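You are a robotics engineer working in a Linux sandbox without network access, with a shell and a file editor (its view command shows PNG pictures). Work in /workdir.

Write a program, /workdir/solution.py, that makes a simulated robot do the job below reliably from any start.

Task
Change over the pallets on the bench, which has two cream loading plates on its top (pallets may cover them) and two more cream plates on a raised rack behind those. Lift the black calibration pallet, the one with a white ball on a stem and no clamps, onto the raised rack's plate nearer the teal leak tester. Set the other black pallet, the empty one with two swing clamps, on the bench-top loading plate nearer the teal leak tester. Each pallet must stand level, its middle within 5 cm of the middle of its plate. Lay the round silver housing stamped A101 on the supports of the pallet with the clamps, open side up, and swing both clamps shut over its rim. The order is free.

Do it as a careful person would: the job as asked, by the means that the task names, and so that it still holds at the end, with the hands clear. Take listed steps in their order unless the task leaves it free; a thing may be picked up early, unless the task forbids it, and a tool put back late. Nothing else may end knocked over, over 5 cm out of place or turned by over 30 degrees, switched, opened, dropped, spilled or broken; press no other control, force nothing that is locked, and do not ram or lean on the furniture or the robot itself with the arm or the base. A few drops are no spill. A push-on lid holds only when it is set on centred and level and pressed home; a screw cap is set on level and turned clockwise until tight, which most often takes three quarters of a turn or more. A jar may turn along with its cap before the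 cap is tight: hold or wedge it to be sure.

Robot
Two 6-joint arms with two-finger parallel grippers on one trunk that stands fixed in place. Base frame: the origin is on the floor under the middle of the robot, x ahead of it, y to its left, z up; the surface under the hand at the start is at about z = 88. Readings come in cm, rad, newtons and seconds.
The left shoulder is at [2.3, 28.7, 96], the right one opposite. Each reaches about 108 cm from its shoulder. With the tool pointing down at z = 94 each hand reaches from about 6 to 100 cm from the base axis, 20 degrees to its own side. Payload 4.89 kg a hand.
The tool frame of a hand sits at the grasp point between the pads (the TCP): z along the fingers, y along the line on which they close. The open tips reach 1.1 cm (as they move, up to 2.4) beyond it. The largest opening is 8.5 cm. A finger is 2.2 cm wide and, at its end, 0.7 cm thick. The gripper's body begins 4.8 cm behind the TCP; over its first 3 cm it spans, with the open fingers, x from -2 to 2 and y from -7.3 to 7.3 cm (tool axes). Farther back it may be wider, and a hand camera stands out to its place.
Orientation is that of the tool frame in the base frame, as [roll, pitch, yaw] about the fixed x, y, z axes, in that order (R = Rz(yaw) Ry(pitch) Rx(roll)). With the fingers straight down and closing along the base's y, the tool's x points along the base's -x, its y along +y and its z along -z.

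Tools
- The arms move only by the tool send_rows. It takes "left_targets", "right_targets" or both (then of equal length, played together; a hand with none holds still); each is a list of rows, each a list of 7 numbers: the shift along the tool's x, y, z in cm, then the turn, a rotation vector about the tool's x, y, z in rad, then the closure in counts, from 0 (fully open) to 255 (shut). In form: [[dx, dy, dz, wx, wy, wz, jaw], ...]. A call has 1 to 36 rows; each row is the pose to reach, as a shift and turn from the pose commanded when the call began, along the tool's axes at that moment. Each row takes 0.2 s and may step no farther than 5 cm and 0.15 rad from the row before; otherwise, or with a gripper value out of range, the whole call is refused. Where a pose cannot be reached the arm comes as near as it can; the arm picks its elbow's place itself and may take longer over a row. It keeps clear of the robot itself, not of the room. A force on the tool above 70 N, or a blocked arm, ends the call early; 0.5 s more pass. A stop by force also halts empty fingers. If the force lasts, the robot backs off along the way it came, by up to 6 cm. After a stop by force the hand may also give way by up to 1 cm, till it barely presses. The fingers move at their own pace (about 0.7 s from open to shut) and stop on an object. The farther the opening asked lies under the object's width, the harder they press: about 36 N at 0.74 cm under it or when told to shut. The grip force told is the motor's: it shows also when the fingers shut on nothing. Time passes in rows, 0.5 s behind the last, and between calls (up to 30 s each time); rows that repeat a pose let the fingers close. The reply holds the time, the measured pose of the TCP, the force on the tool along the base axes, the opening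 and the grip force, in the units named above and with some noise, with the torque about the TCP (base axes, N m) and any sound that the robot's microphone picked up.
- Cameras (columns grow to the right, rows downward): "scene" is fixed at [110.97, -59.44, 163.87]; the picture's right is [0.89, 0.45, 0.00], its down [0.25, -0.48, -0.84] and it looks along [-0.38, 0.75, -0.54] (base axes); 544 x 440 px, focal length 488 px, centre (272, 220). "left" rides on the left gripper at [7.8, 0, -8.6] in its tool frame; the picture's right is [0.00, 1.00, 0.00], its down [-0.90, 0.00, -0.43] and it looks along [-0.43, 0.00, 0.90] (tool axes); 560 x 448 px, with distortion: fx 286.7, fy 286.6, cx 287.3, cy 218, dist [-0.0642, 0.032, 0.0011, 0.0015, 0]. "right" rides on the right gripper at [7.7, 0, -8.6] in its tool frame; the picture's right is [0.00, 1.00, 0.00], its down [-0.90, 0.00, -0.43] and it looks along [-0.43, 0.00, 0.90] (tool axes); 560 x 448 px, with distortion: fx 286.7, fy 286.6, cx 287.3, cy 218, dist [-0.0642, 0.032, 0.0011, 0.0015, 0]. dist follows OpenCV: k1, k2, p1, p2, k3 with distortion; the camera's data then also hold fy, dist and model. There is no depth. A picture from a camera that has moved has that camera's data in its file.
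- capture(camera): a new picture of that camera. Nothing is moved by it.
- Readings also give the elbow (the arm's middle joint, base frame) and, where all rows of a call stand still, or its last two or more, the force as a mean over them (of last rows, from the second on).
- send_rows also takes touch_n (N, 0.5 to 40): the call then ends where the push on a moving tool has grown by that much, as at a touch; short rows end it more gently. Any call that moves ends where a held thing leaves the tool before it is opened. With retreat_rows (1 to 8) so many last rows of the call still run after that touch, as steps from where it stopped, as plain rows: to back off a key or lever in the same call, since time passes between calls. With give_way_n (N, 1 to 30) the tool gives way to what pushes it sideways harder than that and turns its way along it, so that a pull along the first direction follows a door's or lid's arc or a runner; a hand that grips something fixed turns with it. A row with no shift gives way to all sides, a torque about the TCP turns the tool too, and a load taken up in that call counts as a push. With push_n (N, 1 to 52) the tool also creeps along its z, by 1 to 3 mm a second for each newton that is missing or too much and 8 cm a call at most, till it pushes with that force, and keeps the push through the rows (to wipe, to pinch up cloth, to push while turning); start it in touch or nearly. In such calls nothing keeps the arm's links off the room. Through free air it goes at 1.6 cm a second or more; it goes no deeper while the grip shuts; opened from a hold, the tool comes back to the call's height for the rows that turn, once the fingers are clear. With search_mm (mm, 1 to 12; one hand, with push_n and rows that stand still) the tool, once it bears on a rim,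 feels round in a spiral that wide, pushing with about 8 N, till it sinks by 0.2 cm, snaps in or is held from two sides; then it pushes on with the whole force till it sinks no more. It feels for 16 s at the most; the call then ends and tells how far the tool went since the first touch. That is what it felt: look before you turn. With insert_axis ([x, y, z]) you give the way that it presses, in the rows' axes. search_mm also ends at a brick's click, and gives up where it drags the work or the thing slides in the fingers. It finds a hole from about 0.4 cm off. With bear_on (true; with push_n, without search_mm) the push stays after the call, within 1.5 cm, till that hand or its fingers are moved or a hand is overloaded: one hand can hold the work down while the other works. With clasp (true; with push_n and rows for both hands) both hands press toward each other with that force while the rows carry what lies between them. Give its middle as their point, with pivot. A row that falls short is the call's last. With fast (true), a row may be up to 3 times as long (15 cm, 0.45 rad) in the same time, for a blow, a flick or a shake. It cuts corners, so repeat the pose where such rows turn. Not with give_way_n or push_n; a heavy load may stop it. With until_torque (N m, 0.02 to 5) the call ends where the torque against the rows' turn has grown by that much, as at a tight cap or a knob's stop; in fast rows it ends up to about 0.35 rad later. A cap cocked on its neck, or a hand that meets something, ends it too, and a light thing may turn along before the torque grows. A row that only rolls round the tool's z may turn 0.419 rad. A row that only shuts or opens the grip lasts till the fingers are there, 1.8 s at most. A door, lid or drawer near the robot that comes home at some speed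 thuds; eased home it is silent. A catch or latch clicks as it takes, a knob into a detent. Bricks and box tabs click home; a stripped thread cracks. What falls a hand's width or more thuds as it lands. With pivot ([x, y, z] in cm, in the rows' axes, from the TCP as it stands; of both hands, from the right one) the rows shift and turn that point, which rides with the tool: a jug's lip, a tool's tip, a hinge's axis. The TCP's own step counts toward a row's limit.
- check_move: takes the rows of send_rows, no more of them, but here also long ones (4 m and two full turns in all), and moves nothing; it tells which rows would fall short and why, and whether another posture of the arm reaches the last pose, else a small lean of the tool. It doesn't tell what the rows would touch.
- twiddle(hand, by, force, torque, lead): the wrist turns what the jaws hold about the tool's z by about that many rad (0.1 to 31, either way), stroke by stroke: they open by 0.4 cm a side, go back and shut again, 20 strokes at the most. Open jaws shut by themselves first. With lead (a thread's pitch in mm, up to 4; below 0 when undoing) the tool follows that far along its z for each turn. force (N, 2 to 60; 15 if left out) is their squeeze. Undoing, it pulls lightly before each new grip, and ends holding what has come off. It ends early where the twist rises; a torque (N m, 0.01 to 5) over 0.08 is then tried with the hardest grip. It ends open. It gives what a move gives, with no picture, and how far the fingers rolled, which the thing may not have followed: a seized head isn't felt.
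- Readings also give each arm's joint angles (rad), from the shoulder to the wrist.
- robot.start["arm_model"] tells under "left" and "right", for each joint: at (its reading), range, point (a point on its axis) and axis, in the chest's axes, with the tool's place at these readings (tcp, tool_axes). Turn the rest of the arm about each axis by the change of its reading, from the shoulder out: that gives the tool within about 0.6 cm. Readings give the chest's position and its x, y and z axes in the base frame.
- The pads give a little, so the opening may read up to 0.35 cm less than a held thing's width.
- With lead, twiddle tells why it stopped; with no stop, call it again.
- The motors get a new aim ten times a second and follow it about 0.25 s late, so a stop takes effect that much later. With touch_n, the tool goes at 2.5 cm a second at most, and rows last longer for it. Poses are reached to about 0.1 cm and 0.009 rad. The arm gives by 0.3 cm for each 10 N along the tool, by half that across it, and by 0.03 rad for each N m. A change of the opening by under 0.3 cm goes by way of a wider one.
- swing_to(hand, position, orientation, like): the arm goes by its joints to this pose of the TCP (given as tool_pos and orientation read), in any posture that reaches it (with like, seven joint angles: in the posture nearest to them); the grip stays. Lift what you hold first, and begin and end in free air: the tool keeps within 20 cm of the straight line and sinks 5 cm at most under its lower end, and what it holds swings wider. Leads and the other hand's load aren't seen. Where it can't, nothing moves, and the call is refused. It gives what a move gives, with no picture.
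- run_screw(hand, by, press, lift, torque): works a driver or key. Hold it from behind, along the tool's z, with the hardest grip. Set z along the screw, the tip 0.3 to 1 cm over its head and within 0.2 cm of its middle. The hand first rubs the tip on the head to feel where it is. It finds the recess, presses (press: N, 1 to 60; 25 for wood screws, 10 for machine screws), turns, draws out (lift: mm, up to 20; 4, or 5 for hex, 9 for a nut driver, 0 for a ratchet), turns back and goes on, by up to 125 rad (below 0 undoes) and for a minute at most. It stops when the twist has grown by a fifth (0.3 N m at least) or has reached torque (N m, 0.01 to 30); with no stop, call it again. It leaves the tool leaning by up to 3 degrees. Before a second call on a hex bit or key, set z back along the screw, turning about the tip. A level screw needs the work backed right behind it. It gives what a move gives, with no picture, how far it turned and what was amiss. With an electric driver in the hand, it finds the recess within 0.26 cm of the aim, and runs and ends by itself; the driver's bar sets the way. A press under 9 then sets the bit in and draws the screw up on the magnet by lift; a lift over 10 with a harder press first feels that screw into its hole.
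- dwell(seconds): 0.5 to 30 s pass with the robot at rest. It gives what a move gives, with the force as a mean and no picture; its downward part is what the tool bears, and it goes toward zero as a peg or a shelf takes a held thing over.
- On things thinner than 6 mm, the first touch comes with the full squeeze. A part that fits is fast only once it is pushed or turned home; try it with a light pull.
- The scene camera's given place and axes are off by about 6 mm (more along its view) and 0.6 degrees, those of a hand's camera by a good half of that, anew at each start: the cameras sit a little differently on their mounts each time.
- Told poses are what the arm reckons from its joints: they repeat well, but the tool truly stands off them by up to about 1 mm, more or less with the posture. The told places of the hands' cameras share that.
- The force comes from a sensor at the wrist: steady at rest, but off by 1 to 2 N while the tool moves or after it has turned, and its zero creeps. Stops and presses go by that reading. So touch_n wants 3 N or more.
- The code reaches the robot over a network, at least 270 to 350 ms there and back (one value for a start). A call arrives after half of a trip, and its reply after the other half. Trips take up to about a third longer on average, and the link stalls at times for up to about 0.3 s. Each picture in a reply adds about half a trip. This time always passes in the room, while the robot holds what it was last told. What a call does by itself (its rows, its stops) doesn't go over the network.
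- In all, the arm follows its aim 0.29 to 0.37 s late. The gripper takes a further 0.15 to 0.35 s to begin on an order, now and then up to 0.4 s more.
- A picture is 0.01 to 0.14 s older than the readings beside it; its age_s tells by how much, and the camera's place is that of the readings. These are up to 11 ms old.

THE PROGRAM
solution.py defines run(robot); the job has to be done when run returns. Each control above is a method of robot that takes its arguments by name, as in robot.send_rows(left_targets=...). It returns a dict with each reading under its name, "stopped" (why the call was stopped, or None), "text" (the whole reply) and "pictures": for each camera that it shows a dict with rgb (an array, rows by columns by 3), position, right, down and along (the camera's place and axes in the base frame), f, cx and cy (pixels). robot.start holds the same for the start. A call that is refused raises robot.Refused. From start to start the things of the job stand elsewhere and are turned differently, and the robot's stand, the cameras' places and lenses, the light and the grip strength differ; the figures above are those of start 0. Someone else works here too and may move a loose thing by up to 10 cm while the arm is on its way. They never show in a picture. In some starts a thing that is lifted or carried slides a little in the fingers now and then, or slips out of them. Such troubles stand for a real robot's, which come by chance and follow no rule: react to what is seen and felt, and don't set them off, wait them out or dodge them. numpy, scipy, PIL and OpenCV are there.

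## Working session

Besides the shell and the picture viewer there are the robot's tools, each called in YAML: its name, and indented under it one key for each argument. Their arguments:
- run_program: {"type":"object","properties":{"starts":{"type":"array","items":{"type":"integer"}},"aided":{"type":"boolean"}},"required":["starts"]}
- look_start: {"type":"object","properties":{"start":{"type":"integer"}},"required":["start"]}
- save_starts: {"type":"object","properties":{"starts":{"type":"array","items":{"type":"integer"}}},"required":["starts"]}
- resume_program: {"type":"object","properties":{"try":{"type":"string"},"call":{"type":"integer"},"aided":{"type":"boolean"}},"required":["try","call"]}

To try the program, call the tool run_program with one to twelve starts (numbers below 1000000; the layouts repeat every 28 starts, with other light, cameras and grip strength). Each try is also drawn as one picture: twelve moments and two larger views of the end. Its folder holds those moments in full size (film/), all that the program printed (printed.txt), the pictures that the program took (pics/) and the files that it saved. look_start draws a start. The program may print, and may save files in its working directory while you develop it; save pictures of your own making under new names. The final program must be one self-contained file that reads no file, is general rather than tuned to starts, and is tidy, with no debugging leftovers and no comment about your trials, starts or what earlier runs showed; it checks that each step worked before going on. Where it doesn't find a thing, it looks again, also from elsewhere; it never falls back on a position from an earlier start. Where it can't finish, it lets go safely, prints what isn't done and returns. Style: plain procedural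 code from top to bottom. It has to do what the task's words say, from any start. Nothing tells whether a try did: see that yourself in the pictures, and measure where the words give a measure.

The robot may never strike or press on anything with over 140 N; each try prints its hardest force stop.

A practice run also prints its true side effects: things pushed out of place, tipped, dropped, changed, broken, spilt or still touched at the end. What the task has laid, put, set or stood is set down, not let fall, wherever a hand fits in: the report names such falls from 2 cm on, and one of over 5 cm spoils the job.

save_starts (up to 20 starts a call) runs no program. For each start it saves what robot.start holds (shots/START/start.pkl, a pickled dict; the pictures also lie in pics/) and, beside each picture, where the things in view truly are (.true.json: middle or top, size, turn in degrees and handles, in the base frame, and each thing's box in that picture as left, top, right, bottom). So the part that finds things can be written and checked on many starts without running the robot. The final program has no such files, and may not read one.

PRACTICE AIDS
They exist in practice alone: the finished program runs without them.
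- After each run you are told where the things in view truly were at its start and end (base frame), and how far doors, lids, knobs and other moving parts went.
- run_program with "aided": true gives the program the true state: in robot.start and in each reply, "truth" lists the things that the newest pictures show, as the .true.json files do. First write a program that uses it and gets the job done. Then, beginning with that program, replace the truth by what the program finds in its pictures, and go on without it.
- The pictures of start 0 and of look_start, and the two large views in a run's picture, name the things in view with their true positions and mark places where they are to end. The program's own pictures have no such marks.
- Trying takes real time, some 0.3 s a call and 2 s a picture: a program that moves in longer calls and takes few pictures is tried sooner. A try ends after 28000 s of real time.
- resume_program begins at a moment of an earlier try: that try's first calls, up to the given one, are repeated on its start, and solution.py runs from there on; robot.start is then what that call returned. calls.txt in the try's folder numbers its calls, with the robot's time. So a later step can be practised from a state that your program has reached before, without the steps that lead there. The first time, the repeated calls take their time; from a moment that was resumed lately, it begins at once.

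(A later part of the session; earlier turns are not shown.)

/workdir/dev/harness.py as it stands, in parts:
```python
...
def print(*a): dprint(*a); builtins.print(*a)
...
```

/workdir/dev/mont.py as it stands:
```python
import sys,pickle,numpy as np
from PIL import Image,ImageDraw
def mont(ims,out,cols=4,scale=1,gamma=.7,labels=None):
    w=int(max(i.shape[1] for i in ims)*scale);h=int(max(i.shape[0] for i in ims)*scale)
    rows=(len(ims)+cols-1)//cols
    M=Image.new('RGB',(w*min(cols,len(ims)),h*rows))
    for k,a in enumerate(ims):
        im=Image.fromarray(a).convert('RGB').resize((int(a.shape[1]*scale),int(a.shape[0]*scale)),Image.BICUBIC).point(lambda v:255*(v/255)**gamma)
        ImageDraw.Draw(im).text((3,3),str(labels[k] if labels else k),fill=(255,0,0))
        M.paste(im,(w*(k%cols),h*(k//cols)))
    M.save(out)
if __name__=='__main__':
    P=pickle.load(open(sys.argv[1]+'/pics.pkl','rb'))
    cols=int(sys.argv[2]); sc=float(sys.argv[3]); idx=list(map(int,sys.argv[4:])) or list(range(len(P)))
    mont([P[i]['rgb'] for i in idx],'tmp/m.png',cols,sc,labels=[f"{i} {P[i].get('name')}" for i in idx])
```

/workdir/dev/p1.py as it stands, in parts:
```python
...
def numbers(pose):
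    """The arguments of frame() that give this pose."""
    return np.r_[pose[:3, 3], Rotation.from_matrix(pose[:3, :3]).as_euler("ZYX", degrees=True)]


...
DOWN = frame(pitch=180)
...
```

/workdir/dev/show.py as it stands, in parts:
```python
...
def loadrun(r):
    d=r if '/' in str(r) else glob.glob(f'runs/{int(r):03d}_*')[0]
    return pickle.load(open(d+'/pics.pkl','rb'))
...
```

```bash
cd /workdir && cat dev/harness.py dev/mk.sh dev/show.py; ls runs; cat runs/012_start15/log.txt | head -150
```

```text
# ======== development harness
import pickle,builtins
_LOGF=[]
def dprint(*a): _LOGF.append(' '.join(map(str,a)))
def print(*a): dprint(*a); builtins.print(*a)
np.set_printoptions(precision=2,suppress=True,linewidth=200)
LOG=[]; TRUE={}; VERBOSE=True
_send,_look,_best=send,look,best_fit
def status(arm): return f"t{arm.reading['clock']} {numbers(tool_pose(arm)@DOWN)} F{read(arm,'ft_force')} T{read(arm,'torque')} w{read(arm,'grip_width')} g{read(arm,'grip_force')} {(arm.reading['stopped'] or '')[:75]}"
def send(arm,poses,**o):
    r=_send(arm,poses,**o)
    extra=[l for l in arm.reading['text'].split('\n') if not l.startswith(('left','right','clock','chest','stopped'))]
    (print if extra else dprint)('  ',status(arm),*extra)
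    return r
def look(arm):
    r=arm.robot.capture(camera=arm.hand); picture=r['pictures'][arm.hand]
    TRUE.clear(); TRUE.update({t['name']:t for t in r.get('truth') or []})
    LOG.append(dict(picture,mount=arm.mount,tool=tool_pose(arm),opening=read(arm,'grip_width'),truth=r.get('truth'),fits=[],name=arm.reading['clock']))
    return make_view(picture,arm.mount,tool_pose(arm),read(arm,'grip_width'))
KEY={'calibration pallet':('calibration pallet',[-2.63,0,6.1]),'clamp pallet':('fixture pallet',[-2.63,0,5.47]),'housing':('cast housing',[0,0,1.7])}
INSCAN=[0]
def report(tag,view,thing,p):
    if p is None: dprint(f'   pic{len(LOG)-1} {tag} {thing.name} NONE'); return
    if LOG: LOG[-1]['fits'].append((thing.name,p))
    e=''
    if thing.name in KEY and KEY[thing.name][0] in TRUE:
        t=TRUE[KEY[thing.name][0]]; e=f"err {placed(p,KEY[thing.name][1])-t['centre']} true {t['centre']} {t['yaw']} {t['tilt']}"
    dprint(f'   pic{len(LOG)-1} {tag} {thing.name[:5]} {numbers(p)} s{support(view,thing,p):.2f}',e)
def best_fit(view,thing,*a,**k):
    p=_best(view,thing,*a,**k)
    if not INSCAN[0] and VERBOSE: report('fit',view,thing,p)
    return p
_scan=scan
def scan(view,thing,h):
    INSCAN[0]=1; r=_scan(view,thing,h); INSCAN[0]=0
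    for p in r or [None]: report('scan',view,thing,p)
    return r
_run=run
def run(robot):
    try: _run(robot)
    finally: pickle.dump(LOG,open('pics.pkl','wb')); open('log.txt','w').write('\n'.join(_LOGF)+'\n')
_ca=clamp_angle
def clamp_angle(view,pivot):
    a=_ca(view,pivot); LOG[-1].setdefault('pivots',[]).append(pivot)
    dprint(f'   pic{len(LOG)-1} clamp',a,[t.get('now') for k,t in TRUE.items() if 'swing clamp' in k]); return a
_cal=calibrate
def calibrate(arm,p):
    p=_cal(arm,p); dprint('   mount',numbers(arm.mount),'rack',numbers(p)); return p
#!/bin/sh
cd /workdir; cat dev/p1.py dev/p2.py dev/p3.py $1 > solution.py; python -c "import ast;ast.parse(open('solution.py').read())"; python -B -c "import solution"; wc -l solution.py
import sys,pickle; sys.path.insert(0,'dev')
from p1 import *
from t2 import draw
from mont import mont
import glob
def loadrun(r):
    d=r if '/' in str(r) else glob.glob(f'runs/{int(r):03d}_*')[0]
    return pickle.load(open(d+'/pics.pkl','rb'))
def TH(e):
    L=(BALL_PALLET,CLAMP_PALLET,PLATE,HOUSING)
    return [t for t in L if (t.name==e if isinstance(e,str) else np.allclose(t.edges[-1],e[-1]))][0]
def V(p): return make_view(p,p['mount'],p['tool'],p['opening'])
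def fixed(p):
    c=V(p).camera; return dict(p,right=c[:3,0],down=c[:3,1],along=c[:3,2],position=c[:3,3],cx=p['cx']-.5,cy=p['cy']-.5)
if __name__=='__main__':
    P=loadrun(sys.argv[1]); idx=list(map(int,sys.argv[4:])); ims=[]
    for i in idx:
        v=V(P[i]); im=cv2.resize(P[i]['rgb'],None,fx=2,fy=2)
        for e,p in P[i]['fits']: draw(v,TH(e),p,im)
        ims.append(im)
    mont(ims,'tmp/m.png',int(sys.argv[2]),float(sys.argv[3])/2,labels=idx)
002_start0
003_start0
004_start0
005_start0
006_start0
007_start1
008_start1
009_start1
010_start1
011_start1
011_start2
011_start3
012_start13
012_start15
012_start4
012_start5
012_start6
012_start7
   t5.8 [ 53.96 -34.02 159.95  -0.15 -59.99   0.21] F[-4.0, -2.4, -3.3] T[0.15, -0.71, 0.24] w8.52 g0.0 
   t11.2 [ 82.08  18.92 124.36 -16.82 -29.91  -0.03] F[0.5, -0.8, -0.4] T[0.08, 0.03, 0.04] w8.52 g0.0 
   pic2 scan cream [102.76  22.19 100.95  -0.21   0.     0.  ] s0.98 
   pic2 scan cream [102.67  -2.76 100.94  -0.18   0.     0.  ] s0.96 
   t19.4 [ 88.97  29.06 121.78  46.16  -5.1  -29.6 ] F[1.7, 0.7, 0.3] T[-0.07, 0.2, -0.08] w8.52 g0.0 
   pic3 fit cream [103.11  22.28 100.88  -0.08  -0.55   0.16] s0.99 
   t27.0 [ 88.94  24.85 122.76 -14.7  -25.1   -0.38] F[1.0, -0.7, -0.8] T[0.06, 0.11, 0.03] w8.52 g0.1 
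   pic4 fit cream [102.87  22.2  100.78  -0.11  -0.35   0.11] s0.99 
   t34.6 [ 86.86  21.18 121.76 -76.24  -4.93  29.71] F[-0.7, -1.1, -1.2] T[0.16, -0.11, 0.05] w8.52 g0.1 
   pic5 fit cream [102.7   22.39 100.66  -0.09  -0.29   0.25] s0.99 
   t42.8 [ 90.04  24.55 111.78 -15.39 -39.71   0.21] F[1.2, -0.9, 0.0] T[0.1, 0.14, 0.06] w8.52 g0.1 
   pic6 fit cream [102.77  22.25 100.96  -0.11  -0.1    0.2 ] s0.99 
   mount [ 0.18  0.08 -0.12 -0.4   0.23  0.08] rack [102.79  22.52 101.     0.27   0.     0.  ]
   t46.8 [ 66.93  23.49 118.83 -16.82  -8.08   0.09] F[0.3, -0.6, -0.3] T[0.08, 0.05, 0.0] w8.52 g0.1 
   pic7 scan calib [70.47 22.54 89.44  0.24  0.19  0.28] s0.99 err [-0.04 -0.    0.25] true [67.9, 22.5, 95.3] -90.0 0
   t50.2 [ 67.77  23.35 116.24 -16.71  -7.22  -0.09] F[-0.3, -0.9, 0.3] T[0.1, -0.03, 0.02] w8.52 g0.0 
   pic8 fit calib [70.47 22.53 89.44  0.25  0.08  0.19] s1.00 err [-0.05  0.    0.25] true [67.9, 22.5, 95.3] -90.0 0
   t53.8 [ 63.79  24.87 109.02 -19.97 -34.89   0.21] F[0.9, -1.3, -0.1] T[0.13, 0.1, 0.1] w4.0 g0.0 
   t55.4 [ 63.76  24.85 107.45 -19.51 -34.78   0.21] F[0.9, -1.1, 0.0] T[0.11, 0.13, 0.08] w4.0 g0.0 
   pic9 fit calib [70.52 22.5  89.36  0.18  0.23 -0.06] s0.97 err [0.01 0.   0.17] true [67.9, 22.5, 95.3] -90.0 0
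   t60.5 [ 68.24  23.35 100.75 -19.97 -34.66   0.09] F[-0.2, 0.0, -0.4] T[-0.01, -0.04, -0.01] w4.0 g0.0 
   pic10 fit calib [70.5  22.48 89.39  0.25  0.2  -0.  ] s0.97 err [-0.01 -0.03  0.2 ] true [67.9, 22.5, 95.3] -90.0 0
   t63.8 [ 70.26  22.55  97.52 -19.8  -35.07  -0.32] F[-0.3, 0.4, 0.1] T[-0.05, -0.03, -0.01] w4.0 g0.1 
   pic11 fit calib [70.52 22.47 89.38  0.23  0.15 -0.07] s0.95 err [ 0.   -0.03  0.19] true [67.9, 22.5, 95.3] -90.0 0
   t66.6 [ 70.23  22.59  97.5  -19.92 -35.18   0.09] F[-3.4, 2.7, -0.1] T[0.09, -0.35, 0.03] w0.96 g19.7 
   pic12 fit calib [70.55 22.45 89.39  0.22  0.15 -0.07] s0.97 err [ 0.04 -0.06  0.19] true [67.9, 22.5, 95.3] -90.0 0
   t69.6 [ 70.4   22.59  99.48 -19.63 -34.78  -0.32] F[0.3, 0.2, -21.1] T[0.01, -0.43, -0.02] w0.96 g19.6 
   pic13 fit calib [70.8  22.35 90.82 -1.29  0.62 -0.13] s0.97 err [0.04 0.02 0.15] true [68.2, 22.4, 96.8] -92.0 0
   t76.9 [ 69.99  22.67 112.38 -18.25 -35.41  -0.21] F[0.6, 0.2, -20.8] T[0.04, -0.28, -0.03] w0.96 g19.2 
   pic14 fit calib [ 70.46  22.44 103.72   0.04   0.17  -0.13] s0.96 err [ 0.04 -0.05  0.23] true [67.8, 22.5, 109.6] -90.0 0
   t82.4 [ 77.97  22.72 112.31 -18.2  -34.72  -0.32] F[0.7, -0.6, -23.6] T[0.64, -0.07, 0.22] w0.96 g17.5 stopped in row 13 (left hand): the force on the tool changed by as much as 
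   pic15 fit calib [ 80.19  21.92 102.41  -3.    -3.83  -1.08] s0.93 err [ 0.07 -0.    0.22] true [77.1, 22.2, 108.1] -93.0 4
   t94.9 [100.56  23.11 114.78 -14.87 -34.72  -0.09] F[-0.3, 0.5, -20.7] T[0.06, -0.08, -0.04] w0.96 g20.1 
   pic16 fit calib [102.85  22.47 104.88   0.45  -4.22  -1.14] s0.96 err [-0.02 -0.03  0.17] true [99.8, 22.6, 110.6] -90.0 4
   t97.4 [100.67  23.17 113.15 -14.82 -34.32  -0.32] F[0.0, -0.5, -19.9] T[0.19, 0.06, 0.06] w0.96 g19.7 
   pic17 fit calib [102.9   22.56 103.18   0.44  -3.74  -0.99] s0.94 err [0.08 0.04 0.2 ] true [99.8, 22.6, 108.9] -90.0 4
   t102.2 [100.94  23.01 111.69 -14.93 -33.8   -0.21] F[-1.3, 1.4, -10.6] T[-0.02, -0.09, -0.02] w0.96 g19.3 stopped in row 17 (left hand): the force on the tool changed by as much as 
   t106.3 [100.97  23.01 111.59 -15.22 -33.92   0.32] F[0.2, -0.2, -0.6] T[0.02, -0.01, -0.01] w4.04 g0.1 
   t112.3 [ 94.65  24.65 121.48 -15.22 -33.92   0.32] F[0.3, 0.1, -0.3] T[-0.05, 0.0, 0.0] w4.04 g0.1 
   pic18 fit calib [102.83  22.49 101.16   0.15   0.19  -0.04] s0.93 err [ 0.12 -0.01  0.17] true [100.1, 22.5, 107.1] -90.0 0
   t116.5 [ 66.98  23.57 118.85 -16.82  -7.79  -0.32] F[-0.4, 0.4, 0.1] T[-0.07, -0.08, -0.01] w8.52 g0.0 
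   pic19 scan cream [70.5  22.51 89.08  0.31  0.    0.  ] s1.00 
   t119.2 [ 67.75  23.3  115.93 -16.94  -7.39   0.02] F[-1.2, 0.2, 0.6] T[-0.03, -0.17, 0.01] w8.52 g0.0 
   pic20 fit cream [70.5  22.5  89.04  0.36 -0.61  0.56] s1.00 
   t123.0 [ 62.97   2.84 117.62 -34.47 -18.91  -0.03] F[-1.0, -0.1, 0.1] T[0.01, -0.13, 0.01] w8.52 g0.0 
   pic21 scan clamp [70.48 -2.47 89.31  0.32 -0.07 -0.13] s0.88 err [0.04 0.03 0.08] true [67.8, -2.5, 94.7] -90.0 0
   t126.3 [ 64.75   1.49 115.12 -34.53 -18.39   0.32] F[-1.4, -0.4, 0.3] T[0.05, -0.2, 0.04] w8.52 g0.0 
   pic22 fit clamp [70.47 -2.46 89.31  0.29 -0.12 -0.14] s0.87 err [0.03 0.04 0.08] true [67.8, -2.5, 94.7] -90.0 0
   t132.5 [ 70.44  -2.48 108.03 -89.99  -0.4   -0.21] F[-3.3, -1.6, -0.2] T[0.21, -0.46, -0.06] w8.52 g0.2 
   pic23 fit clamp [70.56 -2.47 89.32  0.3  -0.23  0.  ] s0.95 err [0.11 0.02 0.08] true [67.8, -2.5, 94.7] -90.0 0
   t137.5 [ 70.56  -2.41 100.07 -89.47   0.11   0.38] F[0.3, -0.2, 0.1] T[0.02, 0.03, 0.02] w8.52 g0.0 
   pic24 fit clamp [70.52 -2.53 89.32  0.27 -0.27  0.07] s0.85 err [ 0.06 -0.05  0.07] true [67.8, -2.5, 94.7] -90.0 0
   t141.3 [ 70.43  -2.59  96.01 -89.99   0.17   0.38] F[0.0, 0.1, 0.3] T[-0.02, 0.0, 0.0] w8.52 g0.0 
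   pic25 fit clamp [70.51 -2.54 89.35  0.31 -0.27  0.09] s0.79 err [ 0.06 -0.06  0.1 ] true [67.8, -2.5, 94.7] -90.0 0
   t144.7 [ 70.51  -2.56  96.01 -89.99   0.11   0.26] F[0.2, -0.5, 0.7] T[0.06, 0.72, -0.09] w7.92 g20.0 
   pic26 fit clamp [70.53 -2.52 89.34  0.32 -0.26  0.1 ] s0.78 err [ 0.07 -0.04  0.1 ] true [67.8, -2.5, 94.7] -90.0 0
   t148.3 [ 70.55  -2.55  98.08 -89.99   0.11   0.49] F[-0.9, 0.2, -22.9] T[-0.03, -0.18, -0.02] w8.0 g19.8 
   pic27 fit clamp [71.5  -2.49 90.89  0.29 -7.61 -0.01] s0.77 err [-0.03 -0.01  0.17] true [68.2, -2.5, 95.8] -90.0 7
   t153.1 [ 71.67  -2.45  99.86 -89.59  -0.11  -5.88] F[23.4, -1.7, 3.1] T[0.05, 0.02, 0.01] w4.72 g19.4 stopped in row 7 (left hand): the held thing left the tool; the commanded p
   pic28 fit clamp pallet NONE
Trying again: the clamp pallet is not seen in the hand as it was gripped.
   t156.7 [ 71.01  -2.6  101.26 -89.7    0.    -7.08] F[0.1, -0.2, -0.1] T[0.01, 0.03, 0.0] w0.0 g15.0 stopped in row 5 (left hand): the force on the tool changed by as much as w
   t159.3 [ 70.88  -2.52 100.52 -89.7    0.    -7.37] F[-0.1, -0.4, -0.1] T[0.04, -0.02, 0.0] w8.52 g0.1 
   t164.6 [ 72.12  -2.46 110.9  -89.7   -0.    -7.2 ] F[0.2, -0.1, -0.5] T[0.01, 0.02, -0.02] w8.52 g0.1 
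   pic29 fit clamp pallet NONE
   t171.3 [ 62.72   2.83 117.8  -34.58 -18.28  -0.09] F[2.2, 1.5, 0.1] T[-0.19, 0.24, -0.12] w8.52 g0.0 
   pic30 scan clamp [67.28 -2.52 90.07  0.21 -0.11 -0.17] s0.88 err [ 0.04 -0.02  0.14] true [64.6, -2.5, 95.4] -90.0 0
   t174.4 [ 62.41   1.   116.19 -36.02 -15.87   0.26] F[2.2, 1.8, 0.7] T[-0.22, 0.28, -0.09] w8.52 g0.0 
   pic31 fit clamp [67.29 -2.48 90.09  0.22 -0.11 -0.11] s0.88 err [0.05 0.02 0.16] true [64.6, -2.5, 95.4] -90.0 0
   t180.5 [ 67.3   -2.44 108.84 -89.53  -0.11  -0.21] F[-0.3, 0.5, 0.4] T[-0.06, -0.05, -0.01] w8.52 g0.2 
   pic32 fit clamp [67.36 -2.51 90.06  0.2  -0.24 -0.05] s0.96 err [ 0.1  -0.01  0.12] true [64.6, -2.5, 95.4] -90.0 0
   t185.5 [ 67.31  -2.51 100.74 -89.99   0.11   0.21] F[0.1, 0.3, 0.6] T[-0.05, 0.02, 0.0] w8.52 g0.0 
   pic33 fit clamp [67.32 -2.52 90.09  0.22 -0.35  0.1 ] s0.88 err [ 0.05 -0.04  0.15] true [64.6, -2.5, 95.4] -90.0 0
   t189.3 [ 67.31  -2.53  96.81 -89.99  -0.29   0.49] F[-0.2, -0.3, -0.1] T[0.05, -0.03, -0.01] w8.52 g0.1 
   pic34 fit clamp [67.32 -2.51 90.08  0.2  -0.31  0.07] s0.78 err [ 0.06 -0.02  0.14] true [64.6, -2.5, 95.4] -90.0 0
   t193.1 [ 67.29  -2.53  96.82 -89.99  -0.29   0.38] F[0.3, -0.3, -0.2] T[0.04, 0.0, -0.01] w7.92 g20.2 
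   pic35 fit clamp [67.31 -2.5  90.08  0.2  -0.35  0.12] s0.74 err [ 0.05 -0.02  0.13] true [64.6, -2.5, 95.4] -90.0 0
   t196.7 [ 67.36  -2.57  98.03 -89.99  -0.29   0.49] F[0.5, 0.2, -23.4] T[-0.07, -0.07, 0.01] w8.0 g20.4 
   pic36 fit clamp [68.31 -2.57 90.8   0.25 -7.41  0.03] s0.77 err [-0.    0.01  0.09] true [65.0, -2.6, 95.8] -90.0 7
   t201.7 [ 67.2   -2.48 100.22 -89.93  -0.29  -8.63] F[2.7, -0.7, -3.4] T[0.06, 1.35, 0.01] w5.92 g15.8 
   pic37 fit clamp pallet NONE
Trying again: the clamp pallet is not seen in the hand as it was gripped.
   t205.1 [ 67.31  -2.42  99.9  -89.7   -0.29 -11.49] F[3.0, 0.4, -7.8] T[0.15, 0.71, -0.13] w5.52 g7.2 stopped in row 5 (left hand): the force on the tool changed by as much as w
   t208.3 [ 67.24  -2.44 100.01 -89.47  -0.4  -10.98] F[-0.2, -0.2, 0.2] T[0.02, -0.03, 0.0] w8.48 g0.1 
   t214.4 [ 69.26  -2.39 111.8  -89.47  -0.4   -9.89] F[0.1, -0.3, -0.3] T[0.05, 0.04, 0.0] w8.48 g0.0 
   pic38 fit clamp [65.44 -2.39 90.03 -0.35 -4.87 -0.28] s0.90 err [0.06 0.05 0.05] true [62.3, -2.4, 95.2] -91.0 5
   t217.2 [ 63.82  -2.25 108.65 -90.62  -0.17   5.13] F[0.7, 0.5, -0.3] T[-0.06, 0.1, 0.0] w8.48 g0.1 
   pic39 fit clamp [65.42 -2.38 90.06 -0.25 -5.06 -0.02] s0.96 err [0.01 0.03 0.08] true [62.3, -2.4, 95.2] -91.0 5
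   t222.2 [ 64.45  -2.35 100.71 -90.62  -0.17   5.13] F[-0.1, -0.3, 0.3] T[0.03, 0.01, 0.01] w8.48 g0.1 
   pic40 fit clamp [65.4  -2.39 90.12 -0.23 -5.14  0.13] s0.88 err [-0.01  0.01  0.13] true [62.3, -2.4, 95.2] -91.0 5
   t226.0 [ 64.85  -2.35  96.81 -90.1    0.29   4.79] F[0.3, 0.4, -0.2] T[-0.06, 0.03, 0.0] w8.48 g0.0 
   pic41 fit clamp [65.42 -2.4  90.1  -0.23 -5.16  0.08] s0.71 err [0.01 0.   0.11] true [62.3, -2.4, 95.2] -91.0 5
   t229.4 [ 64.81  -2.36  96.83 -90.1    0.4    4.79] F[-2.7, 3.2, 0.8] T[0.03, -0.09, -0.02] w7.92 g19.6 
   pic42 fit clamp [65.41 -2.4  90.1  -0.24 -5.14  0.13] s0.74 err [ 0.   -0.    0.11] true [62.3, -2.4, 95.2] -91.0 5
   t233.0 [ 64.83  -2.4   98.73 -90.1    0.4    5.19] F[0.0, -0.2, -25.7] T[0.03, -0.33, -0.04] w7.92 g20.4 
   pic43 fit clamp [65.7  -2.44 91.87 -0.28 -6.73  0.07] s0.76 err [ 0.05 -0.03  0.09] true [62.4, -2.4, 96.9] -91.0 6
   t236.8 [ 65.3   -2.37  99.64 -89.99  -0.    -3.07] F[2.5, -0.4, -4.0] T[-0.13, 1.8, 0.03] w7.6 g18.8 stopped in row 7 (left hand): the force on the tool changed by as much as w
   pic44 fit clamp pallet NONE
Trying again: the clamp pallet is not seen in the hand as it was gripped.
   t240.3 [ 65.72  -2.26 100.08 -90.22  -0.     0.49] F[7.5, 0.2, 6.7] T[-0.08, 0.09, -0.01] w5.36 g11.3 stopped in row 6 (left hand): the force on the tool changed by as much as w
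   t241.6 [ 65.6   -2.23 100.69 -89.99   0.     0.38] F[2.1, -0.1, 3.6] T[0.06, 0.01, -0.02] w0.0 g14.3 stopped in row 2 (left hand): the force on the tool changed by as much as w
   t244.3 [ 65.48  -2.27 100.56 -89.99   0.23  -0.21] F[-0.5, -0.2, 0.5] T[0.04, -0.08, 0.03] w8.52 g0.1 
   t250.3 [ 65.5   -2.33 112.54 -89.99   0.23  -0.21] F[0.0, 0.0, -1.0] T[0.0, 0.0, -0.03] w8.52 g0.0 
   pic45 fit clamp [63.84 -2.22 89.93 -0.05 -5.01 -0.1 ] s0.97 err [ 0.04 -0.01  0.15] true [60.7, -2.2, 95.0] -90.0 5
   t252.9 [ 62.22  -2.16 108.52 -89.99  -0.17   5.02] F[0.4, 0.6, -0.1] T[-0.06, 0.08, -0.01] w8.52 g0.0 
   pic46 fit clamp [63.83 -2.25 89.92 -0.1  -5.1  -0.05] s0.95 err [ 0.03 -0.04  0.13] true [60.7, -2.2, 95.0] -90.0 5
   t257.9 [ 62.89  -2.25 100.59 -89.99  -0.17   5.02] F[-0.1, 0.1, 0.1] T[-0.01, -0.03, -0.01] w8.52 g0.0 
   pic47 fit clamp [63.83 -2.25 89.95 -0.09 -5.13  0.08] s0.91 err [ 0.02 -0.05  0.16] true [60.7, -2.2, 95.0] -90.0 5
   t261.3 [ 63.28  -2.23  96.65 -90.5    0.06   5.42] F[0.1, 0.1, 0.2] T[-0.07, 0.04, -0.01] w8.52 g0.0 
   pic48 fit clamp [63.83 -2.29 89.99 -0.07 -5.12  0.09] s0.74 err [ 0.02 -0.1   0.2 ] true [60.7, -2.2, 95.0] -90.0 5
   t264.4 [ 63.23  -2.23  96.64 -90.5    0.11   5.13] F[-2.2, 0.9, 1.8] T[-0.01, 0.0, -0.15] w7.92 g19.7 
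   pic49 fit clamp [63.83 -2.25 89.96 -0.06 -5.16  0.12] s0.74 err [ 0.01 -0.06  0.17] true [60.7, -2.2, 95.0] -90.0 5
   t268.1 [ 63.29  -2.23  98.58 -90.5    0.4    5.42] F[0.0, -0.1, -25.0] T[-0.01, -0.32, 0.01] w7.92 g20.1 
   pic50 fit clamp [64.1  -2.21 91.79 -0.09 -6.87  0.3 ] s0.74 err [ 0.03 -0.03  0.11] true [60.8, -2.2, 96.8] -90.0 7
   t271.9 [ 63.79  -2.24  99.16 -90.22  -0.4   -3.3 ] F[0.9, -1.5, -8.6] T[0.01, 0.87, 0.06] w7.68 g18.3 stopped in row 7 (left hand): the force on the tool changed by as much as w
   pic51 fit clamp pallet NONE
Trying again: the clamp pallet is not seen in the hand as it was gripped.
   t277.2 [ 63.    -2.26 100.34 -90.79   0.69   6.97] F[0.0, 0.4, -0.8] T[-0.07, -0.02, -0.02] w4.76 g0.0 stopped in row 9 (left hand): the force on the tool changed by as much as w
   t278.3 [ 62.64  -2.36 100.43 -91.08   0.4    6.51] F[-0.1, 0.5, 1.2] T[0.02, -0.06, -0.01] w0.0 g14.7 stopped in row 2 (left hand): the force on the tool changed by as much as w
   t281.0 [ 62.62  -2.37 100.42 -91.08   0.4    6.62] F[-0.3, 0.5, -0.2] T[-0.07, -0.07, -0.03] w8.52 g0.1 
   t287.0 [ 61.21  -2.48 112.31 -91.08   0.4    6.62] F[0.2, -0.2, 0.1] T[0.04, 0.06, 0.04] w8.52 g0.0 
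   pic52 fit clamp [64.96 -2.19 90.04  0.82 -5.07 -0.11] s0.99 err [0.05 0.08 0.16] true [61.8, -2.3, 95.1] -89.0 5
   t289.4 [ 63.3   -2.16 108.76 -89.19  -0.29   5.02] F[-0.2, -0.6, 0.5] T[0.1, -0.04, 0.03] w8.52 g0.1 
   pic53 fit clamp [64.95 -2.2  90.02  0.83 -5.06 -0.12] s0.95 err [0.05 0.06 0.14] true [61.8, -2.3, 95.1] -89.0 5
   t294.8 [ 64.02  -2.17 100.65 -89.19  -0.     4.9 ] F[0.1, 0.6, 0.6] T[-0.09, 0.02, -0.01] w8.52 g0.0 
   pic54 fit clamp [64.98 -2.22 90.04  0.84 -5.13  0.05] s0.85 err [0.07 0.03 0.16] true [61.8, -2.3, 95.1] -89.0 5
   t298.6 [ 64.4   -2.18  96.7  -89.19  -0.11   5.42] F[0.1, -0.1, -0.4] T[0.0, 0.02, 0.01] w8.52 g0.1 
   pic55 fit clamp [64.98 -2.24 90.05  0.85 -5.17 -0.01] s0.71 err [0.07 0.02 0.16] true [61.8, -2.3, 95.1] -89.0 5
   t302.4 [ 64.35  -2.19  96.71 -89.19   0.     5.31] F[1.4, -1.4, -0.8] T[0.01, -0.53, 0.13] w7.92 g19.7 
   pic56 fit clamp [64.95 -2.22 90.05  0.88 -5.17  0.02] s0.74 err [0.04 0.03 0.16] true [61.8, -2.3, 95.1] -89.0 5
   t306.2 [ 64.54  -2.24  98.66 -89.19   0.11   5.19] F[-0.1, -0.1, -25.1] T[0.0, -0.35, 0.0] w7.92 g19.3 
   pic57 fit clamp [65.27 -2.25 91.9   0.95 -6.72 -0.01] s0.77 err [0.02 0.   0.12] true [62.0, -2.3, 96.9] -89.0 6
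   t310.0 [ 64.85  -2.18  98.95 -89.19  -0.11  -1.18] F[0.2, -0.1, -23.0] T[0.04, -0.18, 0.01] w8.0 g19.9 stopped in row 7 (left hand): the force on the tool changed by as much as w
   pic58 fit clamp pallet NONE
Trying again: the clamp pallet is not seen in the hand as it was gripped.
   t314.1 [ 64.38  -2.24  98.97 -89.3    0.4    3.93] F[-1.9, -0.1, -13.0] T[-0.1, 0.96, 0.01] w8.0 g19.8 
   t316.2 [ 64.64  -2.22  97.94 -89.19   0.46   5.42] F[0.7, 1.1, -19.3] T[0.0, -0.02, -0.04] w7.92 g19.7 stopped in row 7 (left hand): the force on the tool changed by as much as w
   t319.1 [ 64.6   -2.25  98.03 -89.42   0.57   5.31] F[-0.1, 0.3, -0.1] T[-0.02, -0.01, 0.01] w8.52 g0.1 
   t325.2 [ 63.28  -2.31 109.81 -89.42   0.17   5.65] F[-0.1, -0.1, -0.9] T[0.02, -0.05, 0.01] w8.52 g0.1 
   pic59 fit clamp [65.36 -2.25 90.07  0.62 -5.06 -0.07] s0.96 err [0.05 0.03 0.09] true [62.2, -2.3, 95.2] -90.0 5
   t327.4 [ 63.69  -2.22 108.74 -89.42  -0.11   5.08] F[0.0, -0.2, -0.2] T[0.04, -0.03, -0.01] w8.52 g0.0 
   pic60 fit clamp [65.38 -2.26 90.05  0.59 -5.08 -0.18] s0.95 err [0.07 0.03 0.06] true [62.2, -2.3, 95.2] -90.0 5
   t332.4 [ 64.46  -2.26 100.73 -89.42  -0.11   5.08] F[0.2, -0.2, -0.1] T[0.0, 0.04, 0.0] w8.52 g0.1 
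   pic61 fit clamp [65.35 -2.29 90.08  0.61 -5.13 -0.04] s0.90 err [ 0.04 -0.02  0.09] true [62.2, -2.3, 95.2] -90.0 5
   t336.2 [ 64.75  -2.28  96.75 -89.42  -0.11   5.08] F[0.0, 0.1, 0.1] T[-0.02, 0.0, 0.0] w8.52 g0.1 
   pic62 fit clamp [65.34 -2.3  90.08  0.64 -5.17  0.08] s0.76 err [ 0.03 -0.04  0.09] true [62.2, -2.3, 95.2] -90.0 5
   t340.1 [ 64.71  -2.28  96.76 -89.42  -0.     5.02] F[-3.3, 0.7, 1.8] T[0.03, -0.23, -0.03] w7.92 g19.9 
   pic63 fit clamp [65.32 -2.27 90.09  0.65 -5.13  0.03] s0.74 err [ 0.01 -0.01  0.1 ] true [62.2, -2.3, 95.2] -90.0 5
   t343.9 [ 64.75  -2.26  98.72 -89.36  -0.     5.48] F[-0.3, 0.1, -25.1] T[0.01, -0.34, 0.0] w7.92 g20.1 
   pic64 fit clamp [65.6  -2.3  91.91  0.68 -6.93 -0.13] s0.74 err [ 0.03 -0.03  0.13] true [62.3, -2.3, 96.9] -90.0 7
```

```bash
cd /workdir && python - <<'E'
import sys; sys.path.insert(0,'dev')
from show import *
P=loadrun('runs/012_start15')
for i in (26,27,28,29,35,36,37,43,44,50,51,57,58,64,65,72):
    t={t['name']:t for t in P[i]['truth']}.get('fixture pallet')
    print(i, numbers(P[i]['tool']@DOWN).round(2), P[i]['opening'], t and (t['centre'],t['yaw'],t['tilt']))
E
python dev/show.py runs/012_start15 3 0.9 22 26 27 28 57 58; grep -h "g[0-9]" runs/01[12]*/log.txt | grep -c . ; for r in runs/011* runs/012*; do echo $r; grep -A3 "w7.9" $r/log.txt | head -4 | cut -c1-150; done
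```

```text
26 [ 70.51  -2.56  96.01 -89.99   0.11   0.26] 7.92 ([67.8, -2.5, 94.7], -90.0, 0)
27 [ 70.55  -2.55  98.08 -89.99   0.11   0.49] 8.0 ([68.2, -2.5, 95.8], -90.0, 7)
28 [ 71.67  -2.45  99.86 -89.59  -0.11  -5.88] 4.72 ([67.1, -2.4, 95.3], -89.0, 4)
29 [ 72.12  -2.46 110.9  -89.7   -0.    -7.2 ] 8.52 ([64.6, -2.5, 95.4], -90.0, 0)
35 [ 67.29  -2.53  96.82 -89.99  -0.29   0.38] 7.92 ([64.6, -2.5, 95.4], -90.0, 0)
36 [ 67.36  -2.57  98.03 -89.99  -0.29   0.49] 8.0 ([65.0, -2.6, 95.8], -90.0, 7)
37 [ 67.2   -2.48 100.22 -89.93  -0.29  -8.63] 5.92 ([63.5, -2.5, 95.9], -90.0, 10)
43 [ 64.83  -2.4   98.73 -90.1    0.4    5.19] 7.92 ([62.4, -2.4, 96.9], -91.0, 6)
44 [ 65.3   -2.37  99.64 -89.99  -0.    -3.07] 7.6 ([62.4, -2.3, 95.9], -91.0, 11)
50 [ 63.29  -2.23  98.58 -90.5    0.4    5.42] 7.92 ([60.8, -2.2, 96.8], -90.0, 7)
51 [ 63.79  -2.24  99.16 -90.22  -0.4   -3.3 ] 7.68 ([61.2, -2.2, 95.5], -90.0, 10)
57 [ 64.54  -2.24  98.66 -89.19   0.11   5.19] 7.92 ([62.0, -2.3, 96.9], -89.0, 6)
58 [ 64.85  -2.18  98.95 -89.19  -0.11  -1.18] 8.0 ([62.6, -2.3, 96.0], -90.0, 12)
64 [ 64.75  -2.26  98.72 -89.36  -0.     5.48] 7.92 ([62.3, -2.3, 96.9], -90.0, 7)
65 [ 65.11  -2.27  99.05 -89.42   0.11   0.72] 8.0 ([62.9, -2.3, 96.2], -90.0, 12)
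72 [ 62.93  -2.28  98.59 -89.42  -0.06   5.59] 7.92 ([60.5, -2.2, 96.7], -90.0, 7)
676
runs/011_start1
   t143.2 [ 65.51  -2.54  96.   -89.47  -0.11   0.09] F[-3.3, -0.3, 0.6] T[0.11, 0.6, -0.11] w7.91 g30.9 
   pic25 fit clamp [65.54 -2.54 89.32  0.24 -0.28  0.05] s0.78 err [-0.01 -0.06  0.08] true [62.9, -2.5, 94.7] -90.0 0
   t147.0 [ 65.57  -2.55  97.99 -89.53  -0.     0.61] F[0.0, -0.5, -24.5] T[0.07, -0.35, -0.01] w7.91 g30.3 
   pic26 fit clamp [65.73 -2.55 91.29  0.22 -1.27  0.22] s0.76 err [-0.02 -0.08  0.1 ] true [63.0, -2.5, 96.6] -90.0 1
runs/011_start2
   t145.1 [ 65.59   2.56  95.88 -89.64   0.     0.09] F[-3.1, 0.8, 0.3] T[-0.04, -0.31, -0.03] w7.91 g29.4 
   pic26 fit clamp [65.69  2.57 89.25  0.5  -0.29  0.06] s0.71 err [0.23 0.04 0.  ] true [62.8, 2.5, 94.7] -90.0 0
   t148.9 [ 65.68   2.51  97.84 -89.7   -0.06   0.38] F[-0.6, -0.2, -25.2] T[0.03, -0.5, 0.0] w7.91 g28.3 
   pic27 fit clamp [65.82  2.55 91.23  0.56 -0.81 -0.05] s0.77 err [0.21 0.02 0.06] true [62.9, 2.5, 96.6] -90.0 0
runs/011_start3
   t145.6 [ 65.49  -2.45  96.01 -89.93  -0.11   0.21] F[-1.6, -0.7, -0.3] T[-0.06, -1.08, 0.23] w7.92 g29.0 
   pic26 fit clamp [65.54 -2.52 89.3   0.3  -0.2  -0.07] s0.77 err [ 0.1  -0.03  0.06] true [62.8, -2.5, 94.7] -90.0 0
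   t149.2 [ 65.62  -2.46  97.9  -89.93  -0.17   0.78] F[0.1, -0.2, -25.2] T[0.05, -0.42, 0.0] w7.92 g27.7 
   pic27 fit clamp [65.71 -2.54 91.22  0.31 -0.18  0.1 ] s0.77 err [ 0.06 -0.06  0.08] true [63.0, -2.5, 96.6] -90.0 0
runs/012_start13
   t136.8 [ 70.48  -2.44  96.12 -90.1   -0.06   0.03] F[0.6, -0.7, 0.7] T[0.03, -0.03, 0.01] w7.92 g36.0 
   pic25 fit clamp [70.52 -2.42 89.39  0.29 -0.13 -0.05] s0.71 err [0.08 0.07 0.15] true [67.8, -2.5, 94.7] -90.0 0
   t140.3 [ 70.59  -2.47  98.06 -90.1   -0.11   0.44] F[-1.3, -0.6, -25.1] T[0.07, -0.5, -0.02] w7.92 g35.4 
   pic26 fit clamp [70.7  -2.46 91.39  0.35 -0.57 -0.22] s0.66 err [0.02 0.05 0.23] true [68.0, -2.5, 96.6] -90.0 1
runs/012_start15
   t144.7 [ 70.51  -2.56  96.01 -89.99   0.11   0.26] F[0.2, -0.5, 0.7] T[0.06, 0.72, -0.09] w7.92 g20.0 
   pic26 fit clamp [70.53 -2.52 89.34  0.32 -0.26  0.1 ] s0.78 err [ 0.07 -0.04  0.1 ] true [67.8, -2.5, 94.7] -90.0 0
   t148.3 [ 70.55  -2.55  98.08 -89.99   0.11   0.49] F[-0.9, 0.2, -22.9] T[-0.03, -0.18, -0.02] w8.0 g19.8 
   pic27 fit clamp [71.5  -2.49 90.89  0.29 -7.61 -0.01] s0.77 err [-0.03 -0.01  0.17] true [68.2, -2.5, 95.8] -90.0 7
runs/012_start4
   t135.7 [ 65.48  -2.6   96.02 -89.87  -0.23   0.21] F[3.6, -0.8, -0.3] T[0.07, 1.36, -0.14] w7.92 g43.8 
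   pic25 fit clamp [65.5  -2.56 89.32  0.17 -0.25  0.  ] s0.74 err [ 0.04 -0.07  0.08] true [62.8, -2.5, 94.7] -90.0 0
   t139.1 [ 65.55  -2.57  98.04 -89.87  -0.29   0.38] F[-0.1, 0.1, -24.0] T[-0.04, -0.38, 0.01] w7.92 g43.4 
   pic26 fit clamp [65.63 -2.54 91.35  0.23 -0.68 -0.14] s0.74 err [-0.06 -0.04  0.09] true [63.0, -2.5, 96.7] -90.0 0
runs/012_start5
   t141.4 [ 65.47  -2.55  95.96 -89.82   0.34   0.49] F[5.1, -0.5, 0.1] T[-0.06, -0.29, 0.26] w7.92 g24.2 
   pic25 fit clamp [65.42 -2.55 89.23  0.18 -0.45 -0.1 ] s0.76 err [-0.06 -0.05 -0.02] true [62.8, -2.5, 94.7] -90.0 0
   t144.9 [ 65.46  -2.55  97.86 -89.82   0.11   0.26] F[-0.1, 0.2, -25.5] T[-0.03, -0.42, 0.0] w7.92 g24.3 
   pic26 fit clamp [65.53 -2.62 91.13  0.26 -1.37 -0.37] s0.77 err [-0.13 -0.09  0.04] true [62.9, -2.5, 96.5] -90.0 1
runs/012_start6
   t141.5 [ 65.47   2.57  96.01 -89.99  -0.4    0.32] F[0.4, -0.7, -0.5] T[0.04, -0.56, 0.08] w7.92 g33.8 
   pic25 fit clamp [65.5   2.5  89.29  0.23 -0.15 -0.72] s0.75 err [0.06 0.06 0.05] true [62.8, 2.5, 94.7] -90.0 0
   t145.1 [ 65.56   2.51  97.95 -89.99  -0.29   0.32] F[-0.2, -0.3, -24.8] T[0.06, -0.44, -0.02] w7.92 g33.0 
   pic26 fit clamp [65.67  2.46 91.26  0.26 -0.87 -0.71] s0.73 err [0.05 0.12 0.09] true [62.9, 2.4, 96.6] -90.0 1
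runs/012_start7
   t217.5 [ 65.47   2.46  95.91 -90.1   -0.29   0.09] F[1.2, -0.5, 0.1] T[0.02, -0.05, -0.01] w7.92 g40.5 
   pic34 fit clamp [65.52  2.42 89.27  0.32 -0.29  0.01] s0.80 err [ 0.06 -0.1   0.03] true [62.8, 2.5, 94.7] -90.0 0
   t222.0 [ 65.43   2.36  99.87 -89.99  -0.63   0.09] F[-3.0, -0.2, 4.0] T[0.04, -0.2, 0.02] w2.24 g8.3 stopped in row 5 (left hand): the force on the
   pic35 fit clamp pallet NONE
```

View /workdir/tmp/m.png

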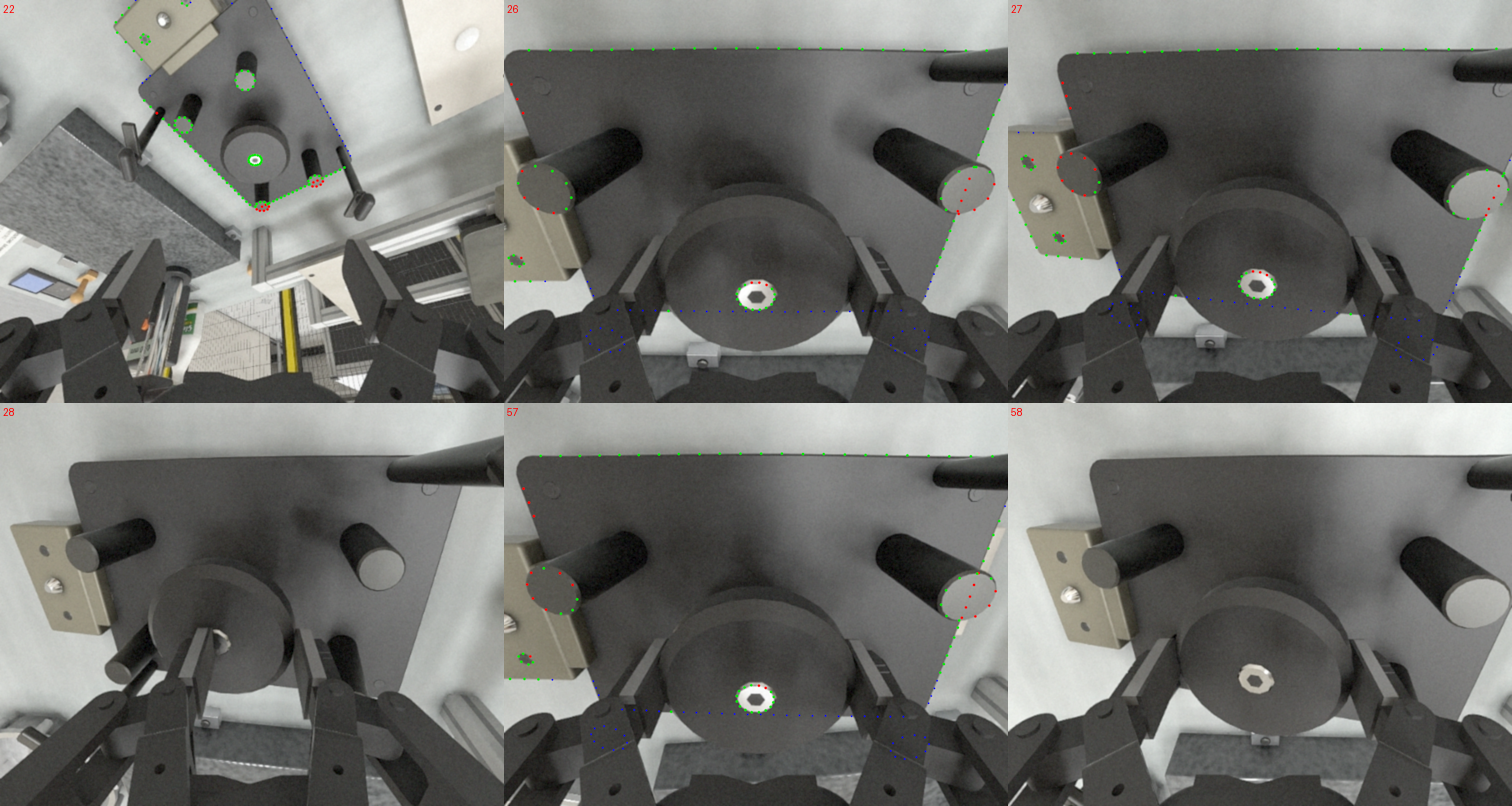

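```bash
cd /workdir && sed -n 26,62p runs/012_start7/log.txt | cut -c1-175; grep -n -A14 "t217.5" runs/012_start7/log.txt | cut -c1-175
```

```text
   pic12 fit calib [65.6  27.48 89.35  0.26  0.13 -0.28] s0.95 err [ 0.08 -0.01  0.15] true [62.9, 27.5, 95.3] -90.0 0
   t67.7 [ 65.5   27.57  99.51 -19.8  -34.49  -0.49] F[0.1, -0.2, -21.1] T[-0.01, -0.52, 0.01] w1.24 g38.9 
   pic13 fit calib [65.68 27.51 91.34  0.25  0.29 -0.06] s0.94 err [0.08 0.   0.16] true [63.0, 27.5, 97.3] -90.0 0
   t74.7 [ 65.26  27.56 111.8  -19.92 -35.07  -0.32] F[0.3, -0.5, -20.5] T[0.07, -0.43, 0.03] w1.24 g40.0 
   pic14 fit calib [ 65.55  27.51 103.69   0.25  -0.21  -0.02] s0.91 err [ 0.09 -0.1   0.08] true [62.8, 27.6, 109.7] -90.0 0
   t90.8 [ 97.6   27.62 111.96 -19.4  -34.89  -0.32] F[0.2, -0.1, -20.9] T[0.0, -0.45, 0.0] w1.24 g39.3 
   pic15 fit calib [ 97.86  27.59 103.85   0.71  -0.2    0.27] s0.92 err [ 0.11 -0.07  0.14] true [95.1, 27.6, 109.8] -90.0 1
   t93.1 [ 97.64  27.56 110.44 -19.57 -34.72  -0.72] F[0.1, 0.0, -20.1] T[0.02, -0.4, 0.02] w1.24 g39.6 
   pic16 fit calib [ 97.82  27.51 102.35   0.19   0.11   0.05] s0.92 err [ 0.1  -0.1   0.16] true [95.1, 27.6, 108.3] -90.0 0
   t97.5 [ 97.63  27.53 109.24 -19.63 -34.89  -0.84] F[1.8, -2.1, -3.5] T[0.0, -0.24, 0.05] w1.12 g39.7 
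Trying again: nothing bears the calibration pallet at its goal.
   t99.7 [ 97.64  27.62 110.93 -19.29 -35.01  -0.21] F[0.1, 0.1, -21.2] T[0.02, -0.52, -0.01] w0.96 g40.7 
   t115.4 [ 65.23  27.62 111.92 -20.2  -34.66  -0.38] F[0.7, -0.1, -20.6] T[0.04, -0.37, 0.0] w0.96 g40.8 
   t121.8 [ 65.55  27.68  99.52 -19.57 -34.84  -0.49] F[-1.0, 0.4, -20.1] T[-0.03, -0.47, 0.01] w0.96 g40.8 
   t124.0 [ 65.44  27.62  98.63 -19.69 -34.89  -0.38] F[0.3, 0.6, -16.9] T[-0.01, -0.49, -0.02] w0.96 g40.8 stopped in row 7 (left hand): the force on the tool changed by as m
   t125.9 [ 65.48  27.59  98.64 -19.69 -34.78  -0.44] F[0.2, -0.1, -0.5] T[0.01, -0.02, -0.01] w4.04 g0.0 
   t131.8 [ 59.07  30.   108.46 -19.63 -34.78  -0.44] F[0.2, 0.2, -0.3] T[-0.03, 0.01, -0.02] w4.04 g0.0 
   pic17 fit calib [66.08 27.34 90.06 -3.63  0.24 -0.13] s0.98 err [ 0.18 -0.08  0.07] true [63.3, 27.6, 96.1] -94.0 0
   t133.8 [ 59.68  30.17 108.05 -23.41 -34.78  -0.32] F[0.1, -0.2, 0.0] T[0.02, 0.02, 0.02] w4.04 g0.0 
   pic18 fit calib [66.07 27.35 90.05 -3.67  0.23 -0.31] s0.92 err [ 0.18 -0.05  0.06] true [63.3, 27.6, 96.1] -94.0 0
   t138.5 [ 63.8   28.44 101.43 -23.41 -34.78  -0.32] F[-0.1, 0.7, 0.1] T[-0.09, 0.0, -0.03] w4.04 g0.1 
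   pic19 fit calib [66.04 27.34 90.07 -3.64  0.19 -0.12] s0.96 err [ 0.13 -0.09  0.08] true [63.3, 27.6, 96.1] -94.0 0
   t141.8 [ 65.83  27.42  98.23 -23.41 -34.78  -0.32] F[-0.1, 0.3, 0.2] T[-0.02, 0.0, -0.03] w4.04 g0.2 
   pic20 fit calib [66.05 27.34 90.09 -3.63  0.12 -0.21] s0.95 err [ 0.14 -0.07  0.1 ] true [63.3, 27.6, 96.1] -94.0 0
   t144.4 [ 65.82  27.44  98.22 -23.41 -34.89  -0.32] F[-0.1, 0.5, 0.1] T[-0.02, -0.06, 0.0] w1.24 g39.3 
   pic21 fit calib [66.04 27.34 90.09 -3.62  0.13 -0.06] s0.92 err [ 0.13 -0.09  0.1 ] true [63.3, 27.6, 96.1] -94.0 0
   t147.0 [ 65.85  27.43 100.23 -23.47 -35.29  -0.21] F[0.0, 0.4, -20.7] T[-0.08, -0.44, -0.04] w1.2 g40.3 
   pic22 fit calib [66.13 27.36 92.06 -3.71 -0.2  -0.02] s0.94 err [ 0.08 -0.07  0.15] true [63.4, 27.6, 98.0] -94.0 0
   t153.9 [ 65.92  27.39 111.84 -23.41 -34.61  -0.38] F[-0.1, 0.5, -20.8] T[-0.09, -0.48, -0.03] w1.2 g39.4 
   pic23 fit calib [ 66.12  27.33 103.71  -3.81   0.28   0.08] s0.92 err [ 0.12 -0.1   0.12] true [63.4, 27.6, 109.7] -94.0 0
   t169.8 [ 97.66  27.48 111.84 -19.63 -34.89  -0.09] F[-0.3, -0.2, -20.6] T[0.01, -0.46, 0.04] w1.2 g39.9 
   pic24 fit calib [ 98.05  27.45 103.71   0.    -0.54   0.41] s0.94 err [ 0.16 -0.09  0.09] true [95.2, 27.5, 109.7] -90.0 1
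   t172.1 [ 97.56  27.59 110.61 -18.48 -34.32  -1.12] F[0.1, -0.4, -20.6] T[0.05, -0.42, 0.02] w1.16 g39.7 
   pic25 fit calib [ 97.79  27.52 102.46   0.49   0.25  -0.06] s0.94 err [ 0.18 -0.1   0.07] true [95.0, 27.6, 108.5] -90.0 0
   t177.0 [ 97.53  27.57 109.25 -19.   -34.89   0.03] F[-0.4, -0.4, -16.5] T[0.09, -0.57, -0.01] w0.96 g40.7 stopped in row 16 (left hand): the force on the tool changed by as
   t180.0 [ 97.57  27.57 109.18 -18.88 -34.38  -1.01] F[0.3, -0.1, 0.1] T[0.0, 0.05, -0.01] w4.04 g0.0 
   t185.9 [ 91.19  29.97 119.05 -18.88 -34.38  -1.01] F[0.0, 0.2, -0.6] T[-0.05, -0.04, -0.03] w4.04 g0.1 
79:   t217.5 [ 65.47   2.46  95.91 -90.1   -0.29   0.09] F[1.2, -0.5, 0.1] T[0.02, -0.05, -0.01] w7.92 g40.5 
80-   pic34 fit clamp [65.52  2.42 89.27  0.32 -0.29  0.01] s0.80 err [ 0.06 -0.1   0.03] true [62.8, 2.5, 94.7] -90.0 0
81-   t222.0 [ 65.43   2.36  99.87 -89.99  -0.63   0.09] F[-3.0, -0.2, 4.0] T[0.04, -0.2, 0.02] w2.24 g8.3 stopped in row 5 (left hand): the force on the tool changed by as mu
82-   pic35 fit clamp pallet NONE
83-Trying again: the clamp pallet is not seen in the hand as it was gripped.
84-   t225.4 [ 65.55   2.38  99.85 -89.99  -0.4    0.72] F[-0.1, 1.2, 2.1] T[0.07, 0.01, -0.01] w0.0 g28.0 stopped in row 5 (left hand): the force on the tool changed by as mu
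85-   t228.1 [ 65.5    2.3   99.73 -90.1   -0.57   0.32] F[-0.7, 0.0, -0.2] T[0.0, -0.09, 0.01] w8.52 g0.0 
86-   t234.0 [ 65.39   2.52 111.76 -90.1   -0.57   0.32] F[0.0, 0.2, 0.0] T[-0.01, 0.01, -0.02] w8.52 g0.1 
87-   pic36 fit clamp [65.59  2.42 89.21  0.28 -0.18 -0.16] s0.99 err [ 0.04 -0.08 -0.03] true [62.9, 2.5, 94.7] -90.0 0
88-   t236.2 [ 65.54   2.46 109.03 -89.59  -0.17  -0.02] F[0.4, 0.2, 0.3] T[-0.03, 0.06, 0.0] w8.52 g0.1 
89-   t237.7 [ 65.54   2.45 107.89 -89.59  -0.17  -0.02] F[0.1, 0.2, 0.5] T[-0.03, 0.02, 0.0] w8.52 g0.0 
90-   pic37 fit clamp [65.57  2.42 89.21  0.26 -0.2  -0.12] s0.98 err [ 0.02 -0.08 -0.03] true [62.9, 2.5, 94.7] -90.0 0
91-   t242.6 [ 65.55   2.44  99.93 -89.99  -0.34   0.49] F[0.1, 0.1, 0.3] T[-0.01, 0.02, 0.01] w8.52 g0.1 
92-   pic38 fit clamp [65.56  2.44 89.24  0.29 -0.29 -0.14] s0.91 err [-0.   -0.06 -0.01] true [62.9, 2.5, 94.7] -90.0 0
93-   t245.8 [ 65.54   2.41  95.87 -89.99  -0.34   0.49] F[-0.6, 0.1, -0.1] T[-0.01, -0.08, 0.0] w8.52 g0.0 
```

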